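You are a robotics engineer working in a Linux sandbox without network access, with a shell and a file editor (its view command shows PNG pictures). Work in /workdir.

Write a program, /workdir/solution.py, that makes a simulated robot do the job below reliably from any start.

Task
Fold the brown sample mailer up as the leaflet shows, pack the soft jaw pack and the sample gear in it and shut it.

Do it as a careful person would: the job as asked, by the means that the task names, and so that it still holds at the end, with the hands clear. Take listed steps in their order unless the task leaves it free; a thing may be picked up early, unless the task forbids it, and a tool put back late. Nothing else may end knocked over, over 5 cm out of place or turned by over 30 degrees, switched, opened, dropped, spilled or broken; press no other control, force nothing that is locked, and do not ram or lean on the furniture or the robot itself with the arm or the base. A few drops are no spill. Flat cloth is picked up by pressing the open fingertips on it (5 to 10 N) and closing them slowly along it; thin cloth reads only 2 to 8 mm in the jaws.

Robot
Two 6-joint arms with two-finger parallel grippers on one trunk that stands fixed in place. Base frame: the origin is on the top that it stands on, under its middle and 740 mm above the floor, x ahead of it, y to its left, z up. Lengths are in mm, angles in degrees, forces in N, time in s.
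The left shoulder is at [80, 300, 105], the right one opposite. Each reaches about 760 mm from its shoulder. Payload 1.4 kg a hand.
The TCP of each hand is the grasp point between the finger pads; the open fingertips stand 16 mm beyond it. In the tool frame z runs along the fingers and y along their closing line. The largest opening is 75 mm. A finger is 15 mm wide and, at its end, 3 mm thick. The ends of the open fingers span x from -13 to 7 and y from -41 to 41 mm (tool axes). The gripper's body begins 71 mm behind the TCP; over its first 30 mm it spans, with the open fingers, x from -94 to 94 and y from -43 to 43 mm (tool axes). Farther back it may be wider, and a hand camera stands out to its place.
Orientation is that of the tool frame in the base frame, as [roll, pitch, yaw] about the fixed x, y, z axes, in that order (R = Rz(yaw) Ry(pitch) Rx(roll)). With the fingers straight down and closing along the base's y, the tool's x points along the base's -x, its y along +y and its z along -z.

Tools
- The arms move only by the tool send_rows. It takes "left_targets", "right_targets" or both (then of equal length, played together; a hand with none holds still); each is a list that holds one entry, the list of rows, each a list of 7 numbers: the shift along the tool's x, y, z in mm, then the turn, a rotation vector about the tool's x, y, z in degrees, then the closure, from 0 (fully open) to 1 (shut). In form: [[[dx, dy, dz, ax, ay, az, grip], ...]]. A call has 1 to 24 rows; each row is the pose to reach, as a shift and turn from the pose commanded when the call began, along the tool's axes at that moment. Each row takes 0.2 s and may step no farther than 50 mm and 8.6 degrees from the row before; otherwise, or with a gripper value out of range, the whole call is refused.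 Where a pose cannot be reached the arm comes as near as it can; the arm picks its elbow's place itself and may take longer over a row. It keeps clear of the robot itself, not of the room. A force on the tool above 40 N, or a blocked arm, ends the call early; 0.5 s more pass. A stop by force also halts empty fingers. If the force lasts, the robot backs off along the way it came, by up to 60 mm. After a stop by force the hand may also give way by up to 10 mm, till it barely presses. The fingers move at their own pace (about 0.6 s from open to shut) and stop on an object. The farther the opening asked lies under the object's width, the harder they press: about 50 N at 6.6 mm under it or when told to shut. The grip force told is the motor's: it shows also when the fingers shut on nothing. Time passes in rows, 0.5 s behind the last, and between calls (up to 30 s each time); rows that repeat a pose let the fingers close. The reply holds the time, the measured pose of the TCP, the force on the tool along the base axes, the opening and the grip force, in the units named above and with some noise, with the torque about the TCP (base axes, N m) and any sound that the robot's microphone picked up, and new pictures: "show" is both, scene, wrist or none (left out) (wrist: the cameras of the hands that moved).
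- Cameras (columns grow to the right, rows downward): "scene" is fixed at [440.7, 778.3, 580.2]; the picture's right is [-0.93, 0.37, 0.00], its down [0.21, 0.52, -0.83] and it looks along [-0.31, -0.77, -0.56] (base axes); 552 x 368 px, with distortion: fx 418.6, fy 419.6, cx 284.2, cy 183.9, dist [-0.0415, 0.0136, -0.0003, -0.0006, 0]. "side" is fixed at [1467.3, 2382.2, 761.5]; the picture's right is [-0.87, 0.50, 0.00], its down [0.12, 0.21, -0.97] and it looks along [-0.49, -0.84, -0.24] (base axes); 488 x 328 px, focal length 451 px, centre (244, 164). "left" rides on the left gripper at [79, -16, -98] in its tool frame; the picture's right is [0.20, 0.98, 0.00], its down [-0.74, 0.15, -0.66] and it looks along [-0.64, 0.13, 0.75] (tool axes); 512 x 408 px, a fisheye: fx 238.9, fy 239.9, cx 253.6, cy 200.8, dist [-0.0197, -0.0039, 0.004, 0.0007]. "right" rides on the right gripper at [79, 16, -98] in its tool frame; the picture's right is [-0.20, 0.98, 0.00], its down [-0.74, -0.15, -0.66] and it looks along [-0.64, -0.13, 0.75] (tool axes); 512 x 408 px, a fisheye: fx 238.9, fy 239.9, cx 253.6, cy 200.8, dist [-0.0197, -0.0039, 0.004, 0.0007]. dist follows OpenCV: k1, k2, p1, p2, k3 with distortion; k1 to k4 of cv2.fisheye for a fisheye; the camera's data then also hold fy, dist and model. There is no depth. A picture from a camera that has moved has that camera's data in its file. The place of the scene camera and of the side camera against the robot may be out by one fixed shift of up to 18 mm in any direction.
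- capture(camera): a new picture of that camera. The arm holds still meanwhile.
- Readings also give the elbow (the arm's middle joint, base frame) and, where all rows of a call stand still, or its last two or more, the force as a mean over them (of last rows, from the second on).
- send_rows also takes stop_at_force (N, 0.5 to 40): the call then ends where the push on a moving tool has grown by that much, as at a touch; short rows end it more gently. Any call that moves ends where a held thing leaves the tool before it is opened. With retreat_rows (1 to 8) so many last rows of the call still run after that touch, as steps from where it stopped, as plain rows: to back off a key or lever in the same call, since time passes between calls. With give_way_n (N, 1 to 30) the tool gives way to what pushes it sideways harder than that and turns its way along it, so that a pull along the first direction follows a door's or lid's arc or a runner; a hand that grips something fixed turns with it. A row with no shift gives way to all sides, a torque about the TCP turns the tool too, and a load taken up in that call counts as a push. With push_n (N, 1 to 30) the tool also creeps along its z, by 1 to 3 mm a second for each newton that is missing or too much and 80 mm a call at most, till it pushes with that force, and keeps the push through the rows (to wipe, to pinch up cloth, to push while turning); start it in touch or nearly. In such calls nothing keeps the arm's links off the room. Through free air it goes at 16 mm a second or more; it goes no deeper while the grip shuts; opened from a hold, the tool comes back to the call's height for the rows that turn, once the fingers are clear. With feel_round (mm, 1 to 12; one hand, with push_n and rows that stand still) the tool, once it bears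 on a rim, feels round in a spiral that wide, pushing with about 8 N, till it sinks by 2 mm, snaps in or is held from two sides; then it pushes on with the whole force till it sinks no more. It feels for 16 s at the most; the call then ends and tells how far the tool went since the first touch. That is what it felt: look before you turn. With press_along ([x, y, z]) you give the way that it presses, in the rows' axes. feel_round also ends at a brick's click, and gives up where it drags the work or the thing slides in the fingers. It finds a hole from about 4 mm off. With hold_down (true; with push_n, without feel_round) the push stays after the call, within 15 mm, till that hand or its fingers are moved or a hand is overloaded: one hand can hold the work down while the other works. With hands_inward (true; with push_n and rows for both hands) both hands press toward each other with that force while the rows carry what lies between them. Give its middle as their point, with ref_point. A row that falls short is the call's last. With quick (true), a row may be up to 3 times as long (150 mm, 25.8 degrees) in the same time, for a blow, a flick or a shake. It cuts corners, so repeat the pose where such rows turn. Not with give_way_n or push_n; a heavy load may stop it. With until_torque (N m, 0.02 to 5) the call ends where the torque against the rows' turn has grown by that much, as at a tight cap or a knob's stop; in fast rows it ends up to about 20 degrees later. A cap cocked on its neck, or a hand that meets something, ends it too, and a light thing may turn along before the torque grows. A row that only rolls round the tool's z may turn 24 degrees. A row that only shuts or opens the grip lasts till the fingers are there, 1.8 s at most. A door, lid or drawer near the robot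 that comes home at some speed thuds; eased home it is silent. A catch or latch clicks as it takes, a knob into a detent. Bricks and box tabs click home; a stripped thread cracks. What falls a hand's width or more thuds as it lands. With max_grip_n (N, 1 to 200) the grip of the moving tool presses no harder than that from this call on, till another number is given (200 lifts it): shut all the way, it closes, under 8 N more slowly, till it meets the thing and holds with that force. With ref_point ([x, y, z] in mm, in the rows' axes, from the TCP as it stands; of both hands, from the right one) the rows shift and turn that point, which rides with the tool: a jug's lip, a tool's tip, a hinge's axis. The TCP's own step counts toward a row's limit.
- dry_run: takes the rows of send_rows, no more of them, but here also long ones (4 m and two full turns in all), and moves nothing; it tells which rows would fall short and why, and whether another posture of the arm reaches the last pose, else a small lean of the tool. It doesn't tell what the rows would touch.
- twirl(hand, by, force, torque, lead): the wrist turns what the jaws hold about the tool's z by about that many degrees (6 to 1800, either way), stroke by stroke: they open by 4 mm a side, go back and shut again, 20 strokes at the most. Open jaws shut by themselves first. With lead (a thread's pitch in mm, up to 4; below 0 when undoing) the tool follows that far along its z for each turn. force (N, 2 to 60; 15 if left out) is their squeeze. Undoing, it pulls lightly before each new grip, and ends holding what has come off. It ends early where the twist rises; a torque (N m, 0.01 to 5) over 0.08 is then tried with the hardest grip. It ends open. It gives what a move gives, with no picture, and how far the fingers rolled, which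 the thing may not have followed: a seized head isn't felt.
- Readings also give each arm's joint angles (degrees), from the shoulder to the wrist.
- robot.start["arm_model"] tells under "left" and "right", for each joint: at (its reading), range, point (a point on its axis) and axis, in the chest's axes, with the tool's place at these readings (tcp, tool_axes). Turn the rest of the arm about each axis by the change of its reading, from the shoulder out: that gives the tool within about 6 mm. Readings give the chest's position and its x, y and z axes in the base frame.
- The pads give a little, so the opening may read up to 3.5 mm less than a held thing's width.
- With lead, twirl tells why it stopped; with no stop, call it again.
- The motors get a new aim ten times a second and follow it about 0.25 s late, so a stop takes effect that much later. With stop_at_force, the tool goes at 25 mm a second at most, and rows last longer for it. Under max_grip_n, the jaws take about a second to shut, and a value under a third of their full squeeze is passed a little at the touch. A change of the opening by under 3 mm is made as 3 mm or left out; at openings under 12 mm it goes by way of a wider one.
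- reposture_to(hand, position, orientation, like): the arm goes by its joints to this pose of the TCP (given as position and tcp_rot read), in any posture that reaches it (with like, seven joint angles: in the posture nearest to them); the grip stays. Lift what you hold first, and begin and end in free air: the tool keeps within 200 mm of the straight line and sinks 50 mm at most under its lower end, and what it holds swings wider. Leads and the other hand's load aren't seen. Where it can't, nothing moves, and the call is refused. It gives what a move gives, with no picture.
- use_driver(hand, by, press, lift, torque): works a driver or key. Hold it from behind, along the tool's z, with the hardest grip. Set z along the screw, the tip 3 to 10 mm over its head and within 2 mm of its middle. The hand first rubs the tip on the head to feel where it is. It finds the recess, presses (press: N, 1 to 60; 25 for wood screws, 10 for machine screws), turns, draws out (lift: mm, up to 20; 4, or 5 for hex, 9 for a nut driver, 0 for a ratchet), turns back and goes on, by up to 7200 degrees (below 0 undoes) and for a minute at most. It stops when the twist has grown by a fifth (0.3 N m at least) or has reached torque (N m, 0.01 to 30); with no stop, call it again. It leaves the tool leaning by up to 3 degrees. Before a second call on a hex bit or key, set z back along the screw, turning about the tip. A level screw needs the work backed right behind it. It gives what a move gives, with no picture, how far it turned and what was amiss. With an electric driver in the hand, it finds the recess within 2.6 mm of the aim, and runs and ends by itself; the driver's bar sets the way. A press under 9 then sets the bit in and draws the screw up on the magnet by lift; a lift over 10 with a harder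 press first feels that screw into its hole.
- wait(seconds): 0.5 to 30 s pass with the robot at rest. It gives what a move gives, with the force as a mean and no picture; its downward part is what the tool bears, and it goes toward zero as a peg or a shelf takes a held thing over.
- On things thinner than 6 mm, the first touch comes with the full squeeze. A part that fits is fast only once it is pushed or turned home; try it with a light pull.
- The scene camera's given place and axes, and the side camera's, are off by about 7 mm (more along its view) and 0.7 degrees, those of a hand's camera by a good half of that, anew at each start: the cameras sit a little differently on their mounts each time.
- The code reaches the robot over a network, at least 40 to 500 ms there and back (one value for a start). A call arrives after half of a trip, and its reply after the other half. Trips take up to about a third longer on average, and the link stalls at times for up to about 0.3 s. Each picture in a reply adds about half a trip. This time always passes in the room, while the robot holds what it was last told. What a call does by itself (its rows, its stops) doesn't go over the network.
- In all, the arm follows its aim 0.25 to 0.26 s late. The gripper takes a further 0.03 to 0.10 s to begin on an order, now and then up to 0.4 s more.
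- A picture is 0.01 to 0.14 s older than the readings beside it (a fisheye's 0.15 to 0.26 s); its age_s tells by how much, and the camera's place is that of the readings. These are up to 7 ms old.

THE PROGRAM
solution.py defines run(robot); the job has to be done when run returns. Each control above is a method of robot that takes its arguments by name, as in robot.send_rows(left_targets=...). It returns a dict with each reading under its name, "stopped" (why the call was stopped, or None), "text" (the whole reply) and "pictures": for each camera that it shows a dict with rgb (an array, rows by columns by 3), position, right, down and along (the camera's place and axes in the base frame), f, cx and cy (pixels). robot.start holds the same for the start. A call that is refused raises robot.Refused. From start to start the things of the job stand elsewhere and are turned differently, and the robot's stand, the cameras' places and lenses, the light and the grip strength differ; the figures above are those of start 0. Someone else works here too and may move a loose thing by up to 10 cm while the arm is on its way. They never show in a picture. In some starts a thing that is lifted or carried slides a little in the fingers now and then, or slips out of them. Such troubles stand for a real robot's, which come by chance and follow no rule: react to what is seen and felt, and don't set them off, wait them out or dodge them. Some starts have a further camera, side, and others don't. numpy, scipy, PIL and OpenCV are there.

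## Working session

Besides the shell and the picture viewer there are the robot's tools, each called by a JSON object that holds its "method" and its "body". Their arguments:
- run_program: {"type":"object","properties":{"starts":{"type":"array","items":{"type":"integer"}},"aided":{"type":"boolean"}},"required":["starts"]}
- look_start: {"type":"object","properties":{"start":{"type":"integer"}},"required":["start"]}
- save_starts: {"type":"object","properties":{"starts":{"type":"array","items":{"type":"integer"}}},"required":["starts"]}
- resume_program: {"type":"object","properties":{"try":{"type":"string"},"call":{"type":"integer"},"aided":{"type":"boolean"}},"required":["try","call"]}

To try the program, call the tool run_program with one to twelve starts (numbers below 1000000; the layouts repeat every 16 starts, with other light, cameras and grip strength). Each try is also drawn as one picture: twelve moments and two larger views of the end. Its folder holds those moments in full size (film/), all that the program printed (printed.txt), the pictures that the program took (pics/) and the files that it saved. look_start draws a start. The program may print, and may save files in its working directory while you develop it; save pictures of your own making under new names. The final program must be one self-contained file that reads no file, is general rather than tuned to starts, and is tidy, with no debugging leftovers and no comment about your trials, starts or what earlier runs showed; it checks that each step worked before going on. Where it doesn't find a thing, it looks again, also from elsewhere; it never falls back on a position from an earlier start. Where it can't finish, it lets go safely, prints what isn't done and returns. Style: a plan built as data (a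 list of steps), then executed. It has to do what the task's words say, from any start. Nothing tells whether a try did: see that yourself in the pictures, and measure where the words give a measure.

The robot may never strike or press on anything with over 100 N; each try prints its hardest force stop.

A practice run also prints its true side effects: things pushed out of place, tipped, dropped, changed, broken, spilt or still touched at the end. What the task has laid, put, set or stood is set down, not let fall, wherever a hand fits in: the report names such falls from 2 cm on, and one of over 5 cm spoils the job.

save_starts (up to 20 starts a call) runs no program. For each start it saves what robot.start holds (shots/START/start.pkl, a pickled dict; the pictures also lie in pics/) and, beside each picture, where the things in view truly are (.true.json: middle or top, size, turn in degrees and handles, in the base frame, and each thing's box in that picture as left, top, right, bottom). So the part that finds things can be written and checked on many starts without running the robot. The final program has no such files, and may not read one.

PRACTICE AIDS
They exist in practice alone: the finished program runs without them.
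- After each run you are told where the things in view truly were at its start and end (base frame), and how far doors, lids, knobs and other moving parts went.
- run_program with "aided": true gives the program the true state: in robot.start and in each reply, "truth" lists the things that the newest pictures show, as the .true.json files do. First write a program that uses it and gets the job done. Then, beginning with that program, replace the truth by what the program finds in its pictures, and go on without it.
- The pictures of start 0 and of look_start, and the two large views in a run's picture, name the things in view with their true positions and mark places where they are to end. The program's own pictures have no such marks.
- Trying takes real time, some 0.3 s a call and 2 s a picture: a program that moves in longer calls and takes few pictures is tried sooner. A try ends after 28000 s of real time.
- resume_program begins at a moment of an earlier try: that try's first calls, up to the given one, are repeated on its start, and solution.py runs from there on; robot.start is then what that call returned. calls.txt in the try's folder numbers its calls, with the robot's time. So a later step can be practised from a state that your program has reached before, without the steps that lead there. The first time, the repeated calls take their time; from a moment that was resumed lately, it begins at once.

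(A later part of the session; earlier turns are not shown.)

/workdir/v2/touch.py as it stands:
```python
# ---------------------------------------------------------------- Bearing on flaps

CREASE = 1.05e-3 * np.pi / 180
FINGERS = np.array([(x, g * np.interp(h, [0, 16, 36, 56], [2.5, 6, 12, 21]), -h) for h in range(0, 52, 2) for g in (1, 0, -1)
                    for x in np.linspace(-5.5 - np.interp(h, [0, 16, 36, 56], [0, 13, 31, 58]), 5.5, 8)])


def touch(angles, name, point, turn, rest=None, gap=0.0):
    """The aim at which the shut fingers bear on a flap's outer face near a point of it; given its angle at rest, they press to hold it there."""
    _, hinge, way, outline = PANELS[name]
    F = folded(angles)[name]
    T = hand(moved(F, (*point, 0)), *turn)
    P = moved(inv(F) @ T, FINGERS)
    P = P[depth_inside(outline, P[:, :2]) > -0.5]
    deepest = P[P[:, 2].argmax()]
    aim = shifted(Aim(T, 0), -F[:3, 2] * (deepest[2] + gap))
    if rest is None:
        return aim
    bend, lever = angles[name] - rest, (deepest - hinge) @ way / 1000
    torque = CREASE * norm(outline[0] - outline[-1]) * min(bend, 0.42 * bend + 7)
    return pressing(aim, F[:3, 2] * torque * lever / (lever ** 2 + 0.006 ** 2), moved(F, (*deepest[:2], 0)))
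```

```bash
cd /workdir && cat v2/ops.py
```

```text
# ---------------------------------------------------------------- Steps: getting about and looking

PIVOT, SIDEWAYS, FACING = (285, 35), (260, 100, 90), (285, 0, 180)
WATCH = [((300, 300, 120), 75, 25, 10), ((280, 200, 140), 85, 15, 10), ((400, 230, 130), 105, 30, 10), ((260, 220, 120), 50, 25, 10)]


def spoke(deg):
    return np.array([np.cos(np.radians(deg)), 0, np.sin(np.radians(deg))])


def worker(g):
    """With the front wall towards the robot: the hand on the mailer's side g."""
    return "right" if g > 0 else "left"


def side_part(g, part):
    return f"{'left' if g > 0 else 'right'} {part}"


def go_watch(rig, s, point, yaw, ahead, aside):
    """Turns the open hand inward at a point given for the left hand."""
    g = SIGN[s]
    aim = rig.on_table(hand(np.multiply(point, (1, g, 1)), -g * yaw, ahead, g * aside), 75)
    if any(apart(rig.aim(s).T, aim.T) > 5) or rig.width[s] < 75:
        rig.travel(s, aim)


def park(rig, *sides):
    for s in sides:
        go_watch(rig, s, *WATCH[0])


def approach(rig, s, aim, **options):
    """Goes to an aim near the card, and makes sure that the mailer is where it was."""
    rig.travel(s, aim, **options)
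    if not rig.look(s) and not rig.look(OTHER[s]):
        raise Trouble("the mailer is not where it was")


def hold(rig, s, aim, force):
    rig.travel(s, raised(aim, 25))
    rig.move({s: [raised(aim, 4), aim, pressing(aim, -force * Z)]}, 10)


def let_go(rig, s, z=50):
    aim = Aim(rig.aim(s).T, rig.width[s])
    rig.move({s: [aim, raised(aim, 6), raised(aim, z)]})


def release(rig, s, width=30):
    aim = Aim(rig.aim(s).T, rig.width[s])
    free = aim._replace(width=width)
    rig.move({s: [aim, free, free, free, backed(free, 65)]})


def grip_card(rig, s, around, what):
    """Brings the open fingers round a flap, and shuts them on it."""
    rig.move({s: [around]})
    rig.shut(s)
    if not 1 < rig.opening(s) < 5:
        raise Trouble(f"the {s} hand has no hold of {what}")


def find_mailer(rig):
    """Each hand finds the flat blank and sees it from several sides, which tells the errors of its arm."""
    rig.belief.put((250, 0, 0), 100, 30)
    for s, g in SIGN.items():
        for watch in WATCH[1:] + WATCH[:1]:
            go_watch(rig, s, *watch)
            view = rig.picture(s)
            rig.belief.see_fingertips(view, rig.opening(s))
            if rig.seek([view], 130, 60) or rig.seek([view], 160, 180):
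                break
        else:
            return False
        for x, y, z, *turn in [(285, 170, 90, 80, 15, 0), (335, 150, 70, 115, 20, 15), (255, 160, 70, 55, 10, -15), (315, 150, 60, 90, 25, 0)]:
            go_watch(rig, s, (x, y + 0.6 * g * rig.belief.place()[1], z), *turn)
            view = rig.picture(s)
            rig.study(view)
        rig.belief.see_fingertips(view, rig.opening(s))
        park(rig, s)
    return all([rig.look(s) for s in SIDES])


def locate(rig):
    """Finds the mailer again after it may have been moved."""
    rig.belief.shake(6, 3)
    for watch in WATCH[:1] + WATCH[2:]:
        for s in SIDES:
            go_watch(rig, s, *watch)
        views = [rig.picture(s) for s in SIDES]
        if all([rig.study(view) for view in views]) or rig.seek(views, 40, 15) or rig.seek(views, 130, 45):
            return
    raise Trouble("the mailer is not to be found")


def fold_angle(rig, name, *sides):
    """The angle of a fold; if it has yet to be seen, these hands look from where they are, and then both from elsewhere."""
    first = sides[0] if sides else "left"
    for s, watch in [(s, None) for s in sides] + [(s, watch) for watch in WATCH for s in (first, OTHER[first])]:
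        if name not in rig.belief.unsure():
            break
        if watch:
            park(rig, OTHER[s])
            go_watch(rig, s, *watch)
        rig.look(s)
    if name in rig.belief.unsure():
        raise Trouble(f"the {name} is not to be seen")
    return rig.belief.angles()[name]


def stations(start, goal):
    """The places that the mailer passes on its way: it makes large turns where its flaps have room."""
    turn = wrapped(goal[2] - start[2])
    stops = [start, (*PIVOT, start[2] + turn / 3), (*PIVOT, start[2] + turn), (*goal[:2], start[2] + turn)]
    stops = np.array(stops if abs(turn) > 25 else stops[::3], float)
    return np.vstack([np.linspace(a, b, 2 + int(max(norm((b - a)[:2]) / 15, abs(b - a)[2] / 5)))[1:] for a, b in zip(stops, stops[1:])])


def carry(rig, places):
    """Takes the standing front wall between the fingers, and slides the mailer along these places as far as one grip allows."""
    M, rest = rig.belief.mailer(), fold_angle(rig, "front")

    def grasp(g, y, ahead, wall=90, width=0):
        return mirrored(Aim(hand((57, y, 1.5) + 36 * spoke(wall), 90, ahead), width), g)

    def around(*grip):
        return grasp(*grip, rest, 40)

    def path(*grip):
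        return [Aim(inv(M) @ place_at(*p) @ grasp(*grip).T, 0) for p in places]

    def reach(s, *grip):
        ease = np.minimum.accumulate([20, rig.ease(s, [around(*grip), raised(around(*grip), 45)])] + [
            rig.ease(s, [aim, raised(aim, 45)]) for aim in path(*grip)])[2:]
        return (ease > 6).sum(), ease[max((ease > 6).sum() - 1, 0)]

    (count, _), s, *grip = max((reach(s, g, y, ahead), s, g, y, ahead) for s in SIDES for g in (1, -1) for y, ahead in ((-35, 8), (35, 8), (-45, 20)))
    if not count:
        raise Trouble("the front wall is out of reach")
    rig.note(f"carry {s} {grip} {count}/{len(places)}")  #D
    park(rig, OTHER[s])
    approach(rig, s, raised(around(*grip), 45), max_grip_n=30)
    grip_card(rig, s, around(*grip), "the front wall")
    M = rig.belief.mailer()
    rig.move({s: [grasp(*grip)] + path(*grip)[:count]}, 20, 6.5)
    rig.belief.x[Belief.PLACE] = places[count - 1]
    rig.belief.shake(4, 2)
    rig.belief.loosen(["front", "back"], 3)
    rig.move({s: [grasp(*grip, 84)] + [around(*grip)] * 3 + [raised(around(*grip), 45)]})
    if not rig.look(s):
        locate(rig)


def bring(rig, goal):
    """Slides the mailer to a place, unless it is near enough."""
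    for _ in range(5):
        place = rig.belief.place()
        if norm(place[:2] - goal[:2]) < 22 and abs(wrapped(place[2] - goal[2])) < 7:
            return True
        carry(rig, stations(place, goal))
    raise Trouble("the mailer does not come to its place")


# ---------------------------------------------------------------- Steps: the walls

# edge: a frame on a flap's edge, with x outward. length: from there to the flap's crease. way: which way round the hand is.
Pinch = namedtuple("Pinch", "edge length way ahead", defaults=[0])


def pinch(P, angle, width, down=0, lift=0, inward=0, low=0, out=0):
    """One fingertip is at the flap's edge, the other in its crease."""
    F = P.edge @ pose(p=(out - P.length, 0, CARD)) @ pose(rot(Y, np.degrees((CARD + low) / P.length) - angle))
    aim = pressing(Aim(F @ hand((P.length / 2, 0, P.ahead / 12), 90 * P.way, P.ahead), width), -down * Z, F[:3, 3])
    return pressing(aim, F[:3, 2] * lift - F[:3, 0] * inward, moved(F, X * P.length))


def pinch_up(rig, s, name, P, angle):
    """Tilts a flat flap up by its edge and its crease until it keeps a bend, so that a finger can get under it."""
    wide, shut = P.length + (0, 1.5, -1)[rig.attempt % 3], P.length - 15
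    park(rig, OTHER[s])
    approach(rig, s, raised(pinch(P, 12, 75), 35), max_grip_n=50)
    rig.belief.expect(name, 0.3 * angle, 6)
    rig.move({s: [raised(pinch(P, 0, wide, out=5), 8)]}, 15)
    rig.move({s: [pinch(P, 0, wide, low=1.5, out=5), pinch(P, 0, wide, 0, -2, 0, 1.5, 5), pinch(P, 0, wide, 0, -2, 1.2, 1.5, -6)]}, 4, max_grip_n=11)
    rig.note(f"w{rig.opening(s)} at{(inv(P.edge) @ rig.tips(s))[0, 3] + rig.opening(s) / 2:.1f}")  #D
    P = P._replace(edge=P.edge @ pose(p=(inv(P.edge) @ rig.tips(s))[:3, 3] * (1, 1, 0) + X * wide / 2))
    rig.move({s: [pinch(P, 0, wide, 5, -2, 2, 1), pinch(P, 0, wide, 14, -2, 2, 0.5)] + [pinch(P, 0, shut, 14, -2, 2, 0.5)] * 4})
    rig.note(f"w{rig.opening(s)}")  #D
    rig.move({s: [pinch(P, a, shut, 14, a / 20, 2) for a in (angle / 2, angle)]}, 60, 5, max_grip_n=13)
    rig.wait(4)
    rig.note(f"w{rig.opening(s)}")  #D
    free = pinch(P, angle, 75)
    rig.move({s: [pinch(P, angle, shut, 8), pressing(free, -3 * Z), free, raised(free, 5), raised(pinch(P, angle - 10, 75), 45)]})
    rig.belief.shake(6, 2)
    return fold_angle(rig, name, s) > 0.22 * angle


def lift_front(rig):
    ways = [(s, Pinch(pose(p=(117.5, y, 0)), 60.5, way)) for s in SIDES for y in (-70, -35, 35, 70) for way in (1, -1)]
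    ways.sort(key=lambda way: -rig.ease(way[0], [pinch(way[1], 0, 60), pinch(way[1], 38, 60), raised(pinch(way[1], 12, 60), 35)]))
    s, P = ways[rig.attempt // 3]
    rig.note(f"{s} {P.edge[1, 3]} {P.way}")  #D
    return pinch_up(rig, s, "front", P, 38)


def lift_tuck(rig):
    return pinch_up(rig, "left", "tuck", Pinch(pose(rot(Z, 180), (-283, 45, 0)), 56, -1), 32)


def lift_side(rig, g):
    return pinch_up(rig, worker(g), side_part(g, "inner"), Pinch(pose(rot(Z, 90 * g), (36, 225.7 * g, 0)), 58.5, g, 10), 33)


def raise_front(rig):
    """One hand holds the base, the other bends the front wall far beyond upright, since it springs back."""
    rest, top = fold_angle(rig, "front"), 136 + 2 * rig.attempt

    def push(g, angle, bearing=True):
        p = (57, -50, 1.5) + np.interp(angle, [60, 110], [60, 54]) * spoke(angle) + 1.5 * spoke(angle - 90) - np.interp(angle, [0, 20, 60, 110], [-4, 15, 14, -2]) * Z
        aim = Aim(hand(p, 90, np.interp(angle, [60, 130], [28, 20])) @ pose(p=(0, 37.5, 0)), 75)
        force = (0.1 + (angle - rest) / 35) * spoke(angle + 90) - np.interp(angle, [40, 90], [4.5, 0]) * X
        return mirrored(pressing(aim, force * bearing, p), g)

    holder = Aim(hand((-45, 62, 3), -90, 34), 75)
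    s = max(SIDES, key=lambda s: min(rig.ease(s, [push(-SIGN[s], a) for a in (20, 90, top)]), rig.ease(OTHER[s], [mirrored(holder, -SIGN[s])])))
    g = -SIGN[s]
    park(rig, OTHER[s])
    approach(rig, s, shifted(push(g, rest - 3, False), (15, 0, 50)))
    hold(rig, OTHER[s], mirrored(holder, g), 18)
    rig.belief.expect("front", 78, 6)
    rig.move({s: [shifted(push(g, rest - 3, False), (12, 0, 0))]}, 20)
    rig.move({s: [push(g, rest)] * 4}, 10)
    rig.spy(s, "butt")  #D
    rig.move({s: [push(g, a) for a in np.linspace(rest, 50, 9)]}, 10)
    rig.spy(s, "50")  #D
    rig.move({s: [push(g, a) for a in np.linspace(50, top, 10)]}, 10)
    rig.wait(5)
    back = [push(g, a, False) for a in np.arange(top, 65, -12)]
    rig.move({s: back + [shifted(back[-1], (12, 0, 0)), shifted(back[-1], (12, 0, 45))]}, 20)
    let_go(rig, OTHER[s], 70)
    rig.belief.shake(3, 2)
    rig.belief.loosen(["left front ear", "right front ear"], 3)
    return fold_angle(rig, "front", OTHER[s], s) > 66


def raise_back(rig):
    """The shut right hand slides in under tuck flap and lid, and bends the back wall far over while the left holds the base."""
    rest, y, top = fold_angle(rig, "back"), -55, 152
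    holder = Aim(hand((18, y, 3), -90, 0, -27), 0)

    def push(angle, bearing=True):
        lean = 90 - np.interp(angle, [47, 70, 90, 138], [14, 26, 38, 52])
        aim = touch({"back": angle}, "back", (np.interp(angle, [47, 90], [-111, -106]), y), (-90, 0, lean), 0 if bearing else None)
        return pressing(aim, spoke(-66) * np.interp(angle, [130, top], [0, 25 + 3 * rig.attempt]) * bearing)

    def poke(x, z, slope):
        return Aim(hand((x, y, z), -90, 0, 90 - slope), 0)

    rig.travel("left", raised(holder, 70))
    first = max(rest - 8, 47)
    approach(rig, "right", poke(-300, 50, 45) if rest < 45 else shifted(push(first, False), (-60, 0, 20)))
    hold(rig, "left", holder, 16)
    for name, angle, doubt in [("back", 87, 6), ("lid", -24, 7), ("tuck", 5, 7), ("left back ear", -35, 9), ("right back ear", -35, 9)]:
        rig.belief.expect(name, angle, doubt)
    if rest < 45:
        rig.move({"right": [poke(*p) for p in [(-296, 8, 36), (-288, 3, 36), (-268, 3, 36), (-258, 35, 25), (-238, 70, 16)]]}, 12)
        rig.move({"right": [poke(-190, 70, 14), poke(-150, 58, 13), poke(-115, 46, 13)]}, 15)
    else:
        rig.move({"right": [push(first, False)]}, 15)
    rig.move({"right": [push(a) for a in (*np.linspace(first, 130, 9), top)]}, 10)
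    rig.wait(5)
    rig.spy("right", "squashed")  #D
    back = [push(a, False) for a in np.linspace(top, 72, 6)]
    rig.move({"right": back + [shifted(back[-1], (-60, 0, 20)), poke(-220, 120, 60), poke(-280, 140, 60)]}, 20)
    let_go(rig, "left", 70)
    rig.belief.shake(3, 2)
    park(rig, "right", "left")
    return fold_angle(rig, "back", "left", "right") > 82


def fold_ear(rig, g, wall):
    s, name, top = worker(g), side_part(g, wall + " ear"), 135
    upright, rest = rig.belief.angles()[wall], rig.belief.angles()[name]
    start, end = {"front": ((88, 312, -5, -24), (78, 312, 41, -36)), "back": ((-92, 153, -9, 48), (-80, 153, 30, 28))}[wall]

    def push(angle, gap=0):
        x, *turn = np.add(start, np.subtract(end, start) * max(angle, 0) / top)
        angles = {wall: upright + np.interp(angle, [0, 45, 90, top], [0, 7, 3, -4]) * (not gap), f"left {wall} ear": angle}
        return mirrored(touch(angles, f"left {wall} ear", (x, 138), turn, None if gap else rest, gap), g)

    behind, free = push(rest, 13), push(65, 6)
    rig.travel(s, raised(backed(behind, 30), 55))
    rig.belief.expect(name, 81, 6)
    rig.move({s: [behind]})
    rig.move({s: [push(a) for a in np.linspace(rest, top, 11)]}, 12)
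    rig.wait(4)
    rig.move({s: [push(110, 0.1), push(85, 0.1), free, raised(backed(free, 30), 45)]})
    rig.belief.shake(2, 1)
    rig.belief.loosen([wall], 4)
    rig.look(s)


def fold_ears(rig, g):
    """The far hand holds the base while the hand on side g bends both ears in."""
    s, holder = worker(-g), mirrored(Aim(hand((6, -29, 3), 90, 33, 5), 0), g)
    walls = [wall for wall in ("back", "front") if fold_angle(rig, side_part(g, wall + " ear")) < 65]
    park(rig, worker(g))
    approach(rig, s, shifted(holder, (10, -50 * g, 110)))
    hold(rig, s, holder, 16)
    for wall in walls:
        fold_ear(rig, g, wall)
    let_go(rig, s, 40)
    rig.move({s: [shifted(holder, (10, -50 * g, 110))]})
    return all(fold_angle(rig, side_part(g, wall + " ear"), s) > 65 for wall in walls)


def hold_front(rig, g, lean):
    """The hand that isn't on side g takes the front wall and presses it down; gives the aim that sets it upright."""
    s = worker(-g)

    def grasp(wall, width=0, down=0):
        aim = Aim(pose(rot(Y, 90 - wall), (57, -55, 1.5)) @ hand((0, 0, 34), 90, 35), width)
        return mirrored(pressing(aim, -down * Z, (57, -45, 0)), g)

    approach(rig, s, backed(grasp(fold_angle(rig, "front"), 30), 60), max_grip_n=40)
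    grip_card(rig, s, grasp(rig.belief.angles()["front"], 30), "the front wall")
    rig.move({s: [grasp(lean), grasp(lean, 0, 12)]})
    rig.belief.expect("front", lean, 3)
    rig.belief.shake(3, 1)
    return grasp(91, 0, 12)


def hold_back(rig, g):
    """The hand that isn't on side g takes the back ear on its own side, and holds the back wall upright by it."""
    s = worker(-g)

    def grasp(wall=None, width=0, down=0):
        angles = rig.belief.angles()
        T = pose(rot(Y, (wall or angles["back"]) - 90), (-57, 95, 1.5)) @ pose(rot(Z, -angles[side_part(-g, "back ear")])) @ hand((0, 30, 38), 270, 45)
        return mirrored(pressing(Aim(T, width), -down * Z), -g)

    approach(rig, s, raised(grasp(width=30), 60), max_grip_n=30)
    grip_card(rig, s, grasp(width=30), "the back ear")
    rig.move({s: [grasp(88, 0, 3), grasp(92, 0, 8)]}, 6)
    rig.spy(s, "back held")  #D
    rig.belief.expect("back", 89, 3)


# Rolling a side in: the leading fingertip's y and z, the hand's lean, the opening, and the force along y and z.
ROLL = np.array([(242, 5, 52, 0, 0, 0), (210, 3, 52, 0, 0, 0), (190, 50, 55, 0, 0, 0.3), (150, 86, 55, 45, -0.2, 0), (112, 96, 55, 58, -0.4, -0.2),
                 (85, 95, 52, 60, -0.5, -0.4), (62, 86, 43, 60, -0.4, -0.9), (50, 55, 17, 56, -0.2, -1.5), (72, 30, 0, 30, -0.6, -1.5), (90, 26, 0, 10, -1, -1)])


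def row_at(table, u):
    return [np.interp(u, range(len(table)), column) for column in table.T]


def roll_side(rig, g):
    """Lifts the outer wall, rolls the inner wall over the ears, and squeezes and presses the two until the tabs click."""
    s, first = worker(g), rig.belief.angles()[side_part(-g, "outer")] < 80

    def roll(u):
        y, z, lean, width, *force = row_at(ROLL, u)
        T = pose(rot(X, -lean), (np.interp(u, [1, 4, 9], [15, 29, 18]), y, z)) @ hand((0, 0, 0), 180, np.interp(u, [1, 4, 9], [0, 12, 35]))
        return mirrored(pressing(Aim(T @ pose(p=(0, -width / 2, 0)), width), (0, *force)), g)

    park(rig, s)
    upright = hold_front(rig, g, 82 if first else 87)
    approach(rig, s, raised(roll(0), 50), max_grip_n=15)
    for part in ("outer", "top", "inner"):
        rig.belief.expect(side_part(g, part), 50, 20)
    rig.move({s: [roll(0)]})
    rig.move({s: [roll(u) for u in np.linspace(0, 5, 21)[1:]]}, 12)
    rig.move({OTHER[s]: [upright]}, 6)
    rig.spy(s, "roll5")  #D
    rig.move({s: [roll(u) for u in np.linspace(5, 9, 17)[1:]]}, 12)
    rig.spy(s, "roll9")  #D
    shut, clicks = Aim(roll(9).T, 0), rig.clicks
    for turn in range(5):
        rig.move({s: [shut] * 5}, max_grip_n=50)
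        rig.move({s: [shut] * 3 + [pressing(shifted(shut, (-4, 0, -6 - 1.5 * turn)), -9 * Z)] * 3}, max_grip_n=8)
        rig.spy(s, "pushed")  #D
        if rig.clicks > clicks:
            break
        if first and turn == 0:
            rig.move({s: [shut] * 3}, max_grip_n=15)
            release(rig, OTHER[s])
            for part, angle in [("outer", 90), ("top", 68), ("inner", 112), ("front ear", 90), ("back ear", 90)]:
                rig.belief.expect(side_part(g, part), angle, 3)
            rig.belief.expect("front", 88, 3)
            rig.belief.loosen(["back"], 4)
            rig.belief.shake(4, 2)
            hold_back(rig, g)
    release(rig, s, 60)
    if rig.clicks > clicks:
        for name, angle in [(side_part(g, part), a) for part, a in [("outer", 90), ("top", 81), ("inner", 99), ("front ear", 90), ("back ear", 90)]]:
            rig.belief.expect(name, angle, 1.5)
        for name in ("front", "back"):
            rig.belief.expect(name, 89, 2)
        hold(rig, s, mirrored(Aim(hand((5, 92, 65), 270, 25), 0), g), 16)
        let_go(rig, s)
    release(rig, OTHER[s])
    rig.belief.shake(4, 2)
    rig.belief.loosen([side_part(-g, wall + " ear") for wall in ("front", "back") if first], 4)
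    park(rig, s)
    return rig.clicks > clicks and rig.look(s)
```

{"method": "resume_program", "body": {"try": "062_start1", "call": 226, "aided": true}}

```text
start 1: the program ran to its end; ended at 627 s after 46 calls; force stops 0; side effects: none; picture: runs/063_start1/film.png
truly, at the start (base frame, mm): brown sample mailer middle [240.0, 112.0, 2.0], turned 54.0 degrees; soft jaw pack middle [177.0, 381.0, 10.0], turned 63.0 degrees; brown sample mailer inside top [237.0, 115.0, 3.0], turned 54.0 degrees; sample gear middle [137.0, -140.0, 9.0], turned 31.0 degrees; chuck piston middle [220.0, 675.0, 19.0], turned 90.0 degrees; knurled work stop middle [210.0, 585.0, 7.0], turned 90.0 degrees; chuck cover middle [85.0, 620.0, 12.0], turned 110.0 degrees; thumb nut middle [315.0, -388.0, 7.0], turned 90.0 degrees; thumb nut middle [250.0, -388.0, 7.0], turned 90.0 degrees; saddle clamp middle [255.0, -468.0, 8.0], turned 97.0 degrees; ribbed hand grip middle [165.0, -379.0, 24.0], turned 90.0 degrees; knob holder middle [165.0, -378.0, 4.0], turned 90.0 degrees; saddle clamp middle [255.0, -543.0, 8.0], turned 85.0 degrees; half shell middle [165.0, -468.0, 8.0], turned 84.0 degrees; brown sample mailer left front ear middle [240.0, -35.0, 2.0], turned to -0.0 degrees (shut 90.0, open 0.0); brown sample mailer right lid wing middle [163.0, 302.0, 2.0], turned to 0.0 degrees (shut 90.0, open 0.0)
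truly, at the end (base frame, mm): brown sample mailer middle [274.0, 1.0, 2.0], turned -91.0 degrees; soft jaw pack middle [286.0, 392.0, 10.0], turned -1.0 degrees; brown sample mailer inside top [278.0, 1.0, 3.0], turned -91.0 degrees; sample gear middle [283.0, -351.0, 9.0], turned 32.0 degrees; brown sample mailer right front ear middle [224.0, -97.0, 39.0], turned to 81.1 degrees (shut 90.0, open 0.0); brown sample mailer right back ear middle [310.0, -99.0, 34.0], turned to 78.9 degrees (shut 90.0, open 0.0); brown sample mailer right outer wall middle [272.0, -128.0, 2.0], turned to 0.4 degrees (shut 90.0, open 0.0); brown sample mailer front wall middle [203.0, 2.0, 28.0], turned to 61.4 degrees (shut 90.0, open 0.0); brown sample mailer right wall top middle [272.0, -161.0, 2.0], turned to -0.9 degrees (shut 90.0, open 0.0); brown sample mailer right inner wall middle [271.0, -194.0, 8.0], turned to 12.1 degrees (shut 90.0, open 0.0); brown sample mailer right lid wing middle [366.0, -109.0, 110.0], turned to 0.3 degrees (shut 90.0, open 0.0); brown sample mailer back wall middle [335.0, 1.0, 32.0], turned to 80.4 degrees (shut 90.0, open 0.0); brown sample mailer lid middle [367.0, 0.0, 110.0], turned to -19.2 degrees (shut 90.0, open 0.0); brown sample mailer left wall top middle [275.0, 144.0, 48.0], turned to 31.3 degrees (shut 90.0, open 0.0); brown sample mailer left front ear middle [226.0, 100.0, 39.0], turned to 82.0 degrees (shut 90.0, open 0.0); brown sample mailer left inner wall middle [275.0, 119.0, 67.0], turned to 72.2 degrees (shut 90.0, open 0.0)
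truly, parts that move: brown sample mailer left front ear turns from 90 (shut) to 0 (open) degrees: -0 at the start, -0 to 142.7 on the way, 82 at the end; brown sample mailer right lid wing turns from 90 (shut) to 0 (open) degrees: 0 at the start, 0 to 0.4 on the way, 0.3 at the end; brown sample mailer right outer wall turns from 90 (shut) to 0 (open) degrees: -0 at the start, -0.2 to 1.3 on the way, 0.4 at the end; brown sample mailer right back ear turns from 90 (shut) to 0 (open) degrees: 0 at the start, -47 to 137.5 on the way, 78.9 at the end; brown sample mailer right wall top turns from 90 (shut) to 0 (open) degrees: 0 at the start, -1.1 to 1.9 on the way, -0.9 at the end; brown sample mailer right inner wall turns from 90 (shut) to 0 (open) degrees: 0 at the start, 0 to 30.6 on the way, 12.1 at the end; brown sample mailer right front ear turns from 90 (shut) to 0 (open) degrees: -0 at the start, -0 to 141.1 on the way, 81.1 at the end; brown sample mailer back wall turns from 90 (shut) to 0 (open) degrees: -0 at the start, -0 to 151.9 on the way, 80.4 at the end
  failed 267 Merr[ 8.8 -4.3 -0.4] tilt0 back=81[89] rt=61[68] ri=119[112] rfe=90 
   238 roll5 l(28,-105,71) e(2,-1,-1) w61.0 front=91 ro=90 rt=8 ri=22 rfe=90 rbe=90 
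   240 roll9 l(18,-87,31) e(-0,8,5) w25.9 rt=56 ri=100 
   243 pushed l(18,-96,29) e(4,-1,9) w8.1 ri=122 
   251 back held r(-27,102,39) e(-0,1,0) w2.3  
   254 pushed l(17,-94,21) e(3,1,2) w8.8 rt=60 ri=119 
   257 pushed l(21,-95,19) e(7,-0,2) w8.8  
   260 pushed l(21,-97,15) e(7,-2,-0) w9.0  
   263 pushed l(22,-98,12) e(8,-3,-2) w9.0 
Could not roll in the first side yet: the right hand has no hold of the front wall.
  271 front=70[89] back=82 rt=31[67] ri=72[112] rfe=82[90]
Not done: roll in the first side; roll in the second side; pack the soft jaw pack; pack the sample gear; fold in the first wing; fold in the second wing; bend the tuck flap; shut the lid.
real 572s cpu 4s
```

```bash
cd /workdir && cat v2/ops2.py v2/plan.py
```

```text
# ---------------------------------------------------------------- Steps: the things to pack

SEARCH = [((290, 330, 125), 75, 5, 15), ((230, 200, 110), 60, 0, 0), ((380, 350, 110), 90, 0, 10), ((250, 400, 110), 50, 5, 10), ((280, 150, 130), 85, 15, 10)]


def find(rig, thing):
    """Seeks a thing on the table, first on the side where it was last seen; gives the picture that shows it."""
    sides = sorted(SIDES, key=lambda s: -SIGN[s] * rig.things.get(thing, (0, 1 if thing is PACK else -1))[1])
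    for watch in SEARCH:
        for s in sides:
            park(rig, OTHER[s])
            go_watch(rig, s, *watch)
            view = rig.picture(s)
            merit, place = find_thing(view, thing, (230, 220 * SIGN[s]), 260)
            if merit > 0.78:
                rig.things[thing] = place
                return view
    raise Trouble(f"the {thing.name} is not to be found")


def over(rig, place, z, lean, width):
    return rig.on_table(hand((*place[:2], z), place[2], lean), width)


def glide(rig, a, b, lean):
    """From one place to another, just clear of the table."""
    return [over(rig, place, 13, lean, 0) for place in np.linspace(a, b, 8)]


def best_grip(rig, thing, lean, goal):
    """How to take a thing and glide it to the place that goal(hand, yaw) gives: how easy it is, the hand, and the hand's place and yaw."""
    x, y, yaw = rig.things[thing]
    ways = [(s, np.array([x, y, wrapped(yaw + turn)])) for s in SIDES for turn in thing.turns]
    ways = [(rig.ease(s, [over(rig, at, z, lean, 75) for z in (6, 70)] + glide(rig, at, goal(s, at[2]), lean), card=True), s, at) for s, at in ways]
    return max(ways, key=lambda way: min(way[0], 14) - abs(way[2][2]) / 40 + SIGN[way[1]] * y / 100)


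def take(rig, thing, s, at, lean):
    """Looks at the thing from above, and takes it; gives the hand's place and yaw."""
    park(rig, OTHER[s])
    for _ in range(4):
        rig.travel(s, over(rig, at, 70, lean, 75), max_grip_n=25)
        merit, place = find_thing(rig.picture(s), thing, at, 130)
        if merit < 0.7:
            break
        before, rig.things[thing] = at, place
        at = np.r_[place[:2], at[2] + (wrapped(2 * (place[2] - at[2])) / 2 if thing is PACK else 0)]
        if norm(at - before) < 20:
            rig.move({s: [over(rig, at, 35, lean, 75)]}, 15)
            merit, place = find_thing(rig.picture(s), thing, at, 40)
            if merit < 0.6 or norm(place[:2] - at[:2]) > 10:
                continue
            rig.note(f"{thing.name[-4:]} {merit:.2f} {place[:2] - at[:2]}")  #D
            at[:2] = (at[:2] + place[:2]) / 2
            rig.move({s: [over(rig, at, 6, lean, 75)]}, 12)
            rig.shut(s)
            rig.held[s] = thing
            convey(rig, s, [over(rig, at, 13, lean, 0)], 7)
            del rig.things[thing]
            return at
    raise Trouble(f"the {thing.name} is not where it was")


def convey(rig, s, aims, mm):
    rig.move({s: aims}, mm)
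    if abs(rig.opening(s) + 1 - rig.held[s].size[1]) > 6:
        raise Trouble(f"the {rig.held.pop(s).name} is not in the fingers")


def put_down(rig, s, aim, up=50):
    """Sets what is held down with a light press, and draws the opened fingers away."""
    free = aim._replace(width=rig.held[s].size[1] + 12)
    convey(rig, s, [aim, pressing(aim, -3 * Z), pressing(aim, -3 * Z)], 6)
    del rig.held[s]
    rig.move({s: [raised(free, 1)] * 3 + [backed(free, 30), raised(free, up)]}, 15)


def swept(rig, points):
    """How near the blank comes to each point while it is turned round."""
    places = np.vstack([rig.belief.place(), stations(rig.belief.place(), SIDEWAYS), stations(SIDEWAYS, FACING)])
    return cKDTree(np.vstack([moved(place_at(*place), EDGE_PLACE)[:, :2] for place in places])).query(points)[0]


def footprint(thing, place):
    return moved(place_at(*place), [(x * k, y * k, 0) for x, y in thing.outline for k in (0.35, 1)])[:, :2]


def set_aside(rig, thing, view):
    """Moves a thing to a bare spot beside the mailer's way, from where it is easy to pack."""
    g = np.sign(rig.things[thing][1])
    spots = np.array([(x, g * y) for x in range(280, 321, 10) for y in range(300, 391, 10)], float)
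    cost = (200 * litter(view, spots, 46, footprint(thing, rig.things[thing])) + np.maximum(thing.size[0] / 2 + 40 - swept(rig, spots), 0)
            + norm(spots - (295, 320 * g), axis=1) / 12)

    def goal(s, yaw):
        return np.r_[spots[cost.argmin()], 0 if thing is PACK else np.clip(yaw, -70, 70)]

    lean = 0 if best_grip(rig, thing, 0, goal)[0] > 7 else -15
    _, s, at = best_grip(rig, thing, lean, goal)
    at = take(rig, thing, s, at, lean)
    place = goal(s, at[2])
    rig.note(f"aside {place}")  #D
    convey(rig, s, glide(rig, at, place, lean), 18)
    put_down(rig, s, over(rig, place, 6, lean, 0))
    rig.things[thing] = place


def clear_away(rig, thing):
    """Sees to it that a thing lies out of the way of the turning blank and of the hands."""
    for _ in range(3):
        view = find(rig, thing)
        if swept(rig, footprint(thing, rig.things[thing])).min() > 32:
            return True
        set_aside(rig, thing, view)
    return False


def packed(rig, thing):
    """Looks into the box: whether the thing lies on its bottom."""
    for s in sorted(SIDES, key=lambda s: norm(rig.tips(s)[:2, 3])):
        park(rig, OTHER[s])
        rig.travel(s, Aim(hand((-5, -30 * SIGN[s], 110), 180, 22), 75))
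        view = rig.picture(s)
        rig.study(view)
        merit, place = find_thing(view, thing, rig.belief.place(), 100, CARD)
        rig.note(f"inside {merit:.2f}")  #D
        if merit > 0.45 and (abs(moved(inv(rig.belief.mailer()), (*place[:2], 0))[:2]) < (45, 75)).all():
            rig.inside[thing] = moved(inv(rig.belief.mailer()), (*place[:2], 0))[1]
            return True
    return False


def pack(rig, thing):
    lean = 28
    if rig.attempt and packed(rig, thing):
        return True

    def beside(s, yaw=None):
        x, y, turn = rig.belief.place()
        return np.array([max(x, 290), y + 225 * SIGN[s], wrapped(turn + 180)])

    for _ in range(3):
        view = find(rig, thing)
        ease, s, at = best_grip(rig, thing, lean, beside)
        if ease > 2:
            break
        set_aside(rig, thing, view)
    x, y = (-3, 30) if thing is PACK else (-6, 32)
    y *= -np.sign(sum(rig.inside.values())) or -SIGN[s]

    def inside(z, shift=0):
        return Aim(hand((x + shift, y, z), 180, lean), 0)

    park(rig, OTHER[s])
    approach(rig, s, inside(115)._replace(width=75))
    at = take(rig, thing, s, at, lean)
    convey(rig, s, glide(rig, at, beside(s), lean) + [over(rig, beside(s), 88, lean, 0), inside(88)], 25)
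    for shift in (0, 7, -7, 13, -13):
        convey(rig, s, [inside(85, shift), inside(56, shift), inside(56, shift)], 12)
        rig.note(f"z{rig.tips(s)[2, 3]:.0f} w{rig.opening(s)}")  #D
        if rig.tips(s)[2, 3] < 61:
            convey(rig, s, [inside(18, shift)], 14)
            put_down(rig, s, inside(8, shift), 100)
            return packed(rig, thing)
    raise Trouble(f"the {thing.name} does not go into the box")


# ---------------------------------------------------------------- Steps: the lid


def lid_frame(angle):
    """On the lid's crease, with z along the lid and x towards its inner side."""
    return pose(rot(Y, angle), (-57, 0, 63))


def hold_lid(rig, g):
    """The hand that isn't on side g takes the lid by its top and presses the box down through it."""
    s = worker(-g)

    def grasp(lid, width=0, down=0, ahead=0):
        F = lid_frame(lid)
        T = pose(rot(Y, -8), moved(F, (ahead, -50, 98))) @ hand((0, 0, 0), 90, 52)
        return mirrored(pressing(Aim(T, width), -down * F[:3, 2]), g)

    approach(rig, s, backed(grasp(fold_angle(rig, "lid"), 50, ahead=3), 70), max_grip_n=50)
    grip_card(rig, s, grasp(rig.belief.angles()["lid"], 50, ahead=3), "the lid")
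    rig.move({s: [grasp(-10), grasp(-10, 0, 6)]})
    rig.belief.expect("lid", -10, 3)
    rig.belief.shake(2, 1)


def fold_wing(rig, g):
    """Bends a wing round until it lies almost flat on the lid, so that it springs back no farther than square."""
    s, F, name = worker(g), lid_frame(-10), side_part(g, "wing")

    def push(angle, width=70, bearing=True, radius=32):
        way = np.array([np.sin(np.radians(angle)), np.cos(np.radians(angle)), 0])
        p = (0, 87, 70) + radius * way
        aim = Aim(F @ hand(p, np.interp(angle, [45, 135], [250, 264]), 63) @ pose(p=(0, -width / 2, 0)), width)
        force = F[:3, :3] @ np.cross(way, Z) * np.interp(angle, [0, 135], [0.3, 3.3]) * bearing
        return mirrored(pressing(aim, force, moved(F, p)), g)

    rest = fold_angle(rig, name)
    park(rig, s)
    hold_lid(rig, g)
    behind, free = push(rest - 35, 50 if rest < 45 else 70, False, 44), push(80, 70, False)
    approach(rig, s, shifted(behind, (0, 70 * g, 20)), max_grip_n=50)
    rig.belief.expect(name, 90, 7)
    rig.move({s: [shifted(behind, (0, 40 * g, 0)), behind]})
    rig.move({s: [push(a) for a in np.linspace(rest - 10, 135, 9)] + [push(140, 45), push(148, 30, False)] + [push(155, 17 - 3 * rig.attempt, False)] * 2}, 10)
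    rig.wait(4)
    rig.spy(s, "wing held")  #D
    rig.move({s: [push(135, 45, False), push(110, 70, False), free, shifted(free, (0, 50 * g, 10))]}, 15)
    release(rig, OTHER[s], 50)
    rig.belief.expect("lid", -18, 6)
    rig.belief.shake(3, 2)
    return fold_angle(rig, name, s, OTHER[s]) > 85


def hold_side(rig, g):
    """The hand that isn't on side g presses on the top of its side wall."""
    s, holder = worker(-g), mirrored(Aim(hand((-10, -93.5, 65), 172, 10, -40), 0), g)
    park(rig, OTHER[s])
    approach(rig, s, backed(holder, 70))
    hold(rig, s, holder, 18)
    rig.note(f"holder {rig.tips(s)[:3, 3]}")  #D
    if rig.tips(s)[2, 3] < 54:
        raise Trouble(f"the {s} hand has slid off the side wall")


def bend_tuck(rig, g):
    s = worker(g)

    def grasp(lid, tuck, width=0, torque=0):
        F = lid_frame(lid) @ pose(rot(Y, tuck), (0, 0, 109.5))
        return mirrored(Aim(F @ hand((0, 12, 24), 270, 45), width, np.array([(0, 0, 0), (0, torque, 0)])), g)

    def around():
        return grasp(rig.belief.angles()["lid"] - 4, min(rig.belief.angles()["tuck"] + 18, 60), 50)

    fold_angle(rig, "tuck")
    hold_side(rig, g)
    approach(rig, s, shifted(around(), (0, 105 * g, 0)), max_grip_n=40)
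    grip_card(rig, s, around(), "the tuck flap")
    rig.belief.expect("tuck", 60, 7)
    rig.belief.expect("lid", -20, 6)
    rig.move({s: [grasp(-25, 50, 0, 0.1), grasp(-30, 80, 0, 0.15), grasp(-32, 108, 0, 0.2)]})
    rig.wait(4)
    rig.spy(s, "bent")  #D
    rig.move({s: [grasp(-28, 85), grasp(-24, 65)]})
    release(rig, s, 40)
    let_go(rig, OTHER[s])
    rig.belief.shake(2, 1)
    return fold_angle(rig, "tuck", s, OTHER[s]) > 50


# Shutting: the angles of lid and tuck flap, how far up the lid the rear fingertip bears, the hand's tilt, the opening, and the push on each.
SHUT = np.array([(-20, 61, 92, -2, 70, 0, 0), (10, 61, 94, -8, 75, 0.8, 0), (44, 61, 94, -12, 75, 1.3, 0), (46, 61, 86, -9, 56, 1.4, 0),
                 (48, 88, 84, 10, 45, 0.6, 2.4), (52, 111, 84, 30, 36, 1.8, 4.1), (62, 111, 84, 39, 36.5, 2, 4.1), (69, 106, 84, 42, 38.5, 1.8, 3.5),
                 (74, 100, 86, 30, 60, 3, 0), (88, 90, 92, 5, 70, 4, 0), (90, 90, 92, 5, 70, 12, 0)])


def shut_lid(rig, g):
    """One finger lowers the lid while the other bends the tuck flap in, so that it passes inside the front wall."""
    s, rest = worker(g), fold_angle(rig, "lid")

    def push(u, gap=0.0):
        lid, tuck, up, tilt, width, on_lid, on_tuck = row_at(SHUT, u)
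        F = lid_frame(max(rest, lid) if u >= 1 else np.interp(u, [0, 1], [rest, max(rest, lid)]))
        p = moved(F, (-1.5 - gap, np.interp(u, [1, 2], [45, 5]), up))
        T = pose(rot(Y, tilt), p) @ hand((width / 2, 0, 3), 270, np.interp(u, [1, 2], [55, 35]))
        return mirrored(pressing(Aim(T, width), on_lid * spoke(-lid) + on_tuck * spoke(-lid - tuck)), g)

    hold_side(rig, g)
    approach(rig, s, shifted(push(0, 15), (0, 85 * g, 0)), max_grip_n=20)
    rig.belief.expect("lid", 70, 15)
    rig.move({s: [push(0, 15)]})
    rig.move({s: [push(u) for u in np.linspace(0, 5, 16)[1:]]}, 12)
    trim = push(5).T[:3, 3] - rig.tips(s)[:3, 3]
    rig.spy(s, "shut5")  #D
    rig.move({s: [shifted(push(u), trim) for u in np.linspace(5, 7, 7)[1:]]}, 12)
    rig.spy(s, "shut7")  #D
    rig.move({s: [shifted(push(u), trim) for u in np.linspace(7, 10, 10)[1:]]}, 12)
    rig.wait(4)
    let_go(rig, s, 60)
    let_go(rig, OTHER[s])
    rig.belief.expect("lid", 88, 15)
    rig.belief.expect("tuck", 88, 3)
    rig.belief.shake(3, 2)
    park(rig, *SIDES)
    rig.wait(5)
    return fold_angle(rig, "lid", *SIDES) > 85
# ---------------------------------------------------------------- The plan

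# action gives whether it has worked. place: where the mailer has to lie for it.
Step = namedtuple("Step", "what action args place tries", defaults=[(), None, 4])

PLAN = [
    Step("find the mailer", find_mailer, tries=2),
    Step("make room on the side of the soft jaw pack", clear_away, (PACK,)),
    Step("make room on the side of the sample gear", clear_away, (GEAR,)),
    Step("lift the front wall", lift_front, tries=7),
    Step("stand the front wall up", raise_front),
    Step("lift the tuck flap", lift_tuck, (), SIDEWAYS, 7),
    Step("stand the back wall up", raise_back, (), SIDEWAYS),
    Step("lift the edge of the first side", lift_side, (-1,), FACING, 7),
    Step("lift the edge of the second side", lift_side, (1,), FACING, 7),
    Step("fold in the ears of the second side", fold_ears, (1,), FACING),
    Step("fold in the ears of the first side", fold_ears, (-1,), FACING),
    Step("roll in the first side", roll_side, (-1,), FACING),
    Step("roll in the second side", roll_side, (1,), FACING),
    Step("pack the soft jaw pack", pack, (PACK,), FACING, 6),
    Step("pack the sample gear", pack, (GEAR,), FACING, 6),
    Step("fold in the first wing", fold_wing, (1,), FACING),
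    Step("fold in the second wing", fold_wing, (-1,), FACING),
    Step("bend the tuck flap", bend_tuck, (1,), FACING),
    Step("shut the lid", shut_lid, (1,), FACING),
]


def free_hands(rig):
    """Sets down what is held, opens the fingers a little and draws them back."""
    for s in sorted(SIDES, key=lambda s: rig.load[s].any()):
        try:
            here = Aim(rig.tips(s), rig.width[s])
            if s in rig.held and rig.opening(s) > 30:
                rig.move({s: [shifted(here, ((0, 185 * -SIGN[s], here.T[2, 3]) - here.T[:3, 3]) * (here.T[2, 3] > 50))]})
                put_down(rig, s, raised(rig.aim(s), 7 - here.T[2, 3]))
            elif norm(here.T[:3, 3] * (1, 1, 2)) < 330:
                free = here._replace(width=min(rig.opening(s) + 20, 75))
                rig.move({s: [here, free, free, backed(free, 50)]}, 12)
        except Trouble:
            pass
        rig.held.pop(s, None)


def carry_out(rig, step):
    """Tries a step until it has worked; after a trouble the hands let go and the mailer is sought again."""
    lost = False
    for rig.attempt in range(step.tries):
        try:
            if lost:
                free_hands(rig)
                rig.belief.loosen(rig.belief.unsure(), 25)
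                if step.action is not find_mailer:
                    locate(rig)
            lost = False
            if step.place:
                bring(rig, step.place)
            if step.action(rig, *step.args):
                return True
            print(f"  failed {rig.n}", rig.status())  #D
        except Trouble as trouble:
            print(f"Could not {step.what} yet: {trouble}.")
            print(f"  {rig.n}", rig.status())  #D
            lost = True
        rig.tries = getattr(rig, "tries", 0) + 1  #D
        if rig.attempt + 1 >= (4 if step.tries > 6 else 2) and os.path.exists("/workdir/impatient"): break  #D
    return False


def run(robot):
    rig = Rig(robot)
    for k, step in enumerate(PLAN):
        if k < getattr(rig, "next", 0): continue  #D
        rig.next, rig.tag = k, step.what; rig.mark(k)  #D
        if k and os.path.exists("/workdir/stop.txt") and k >= int(open("/workdir/stop.txt").read()): return  #D
        if not carry_out(rig, step):
            print("Not done: " + "; ".join(later.what for later in PLAN[k:]) + ".")
            free_hands(rig)
            return
        print(f"{k}@{rig.n}", rig.status())  #D
    print("The mailer is folded, packed and shut.")
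_run = run  #D
def run(robot):  #D
    try: _run(robot)  #D
    finally: Rig.save(None)  #D
```

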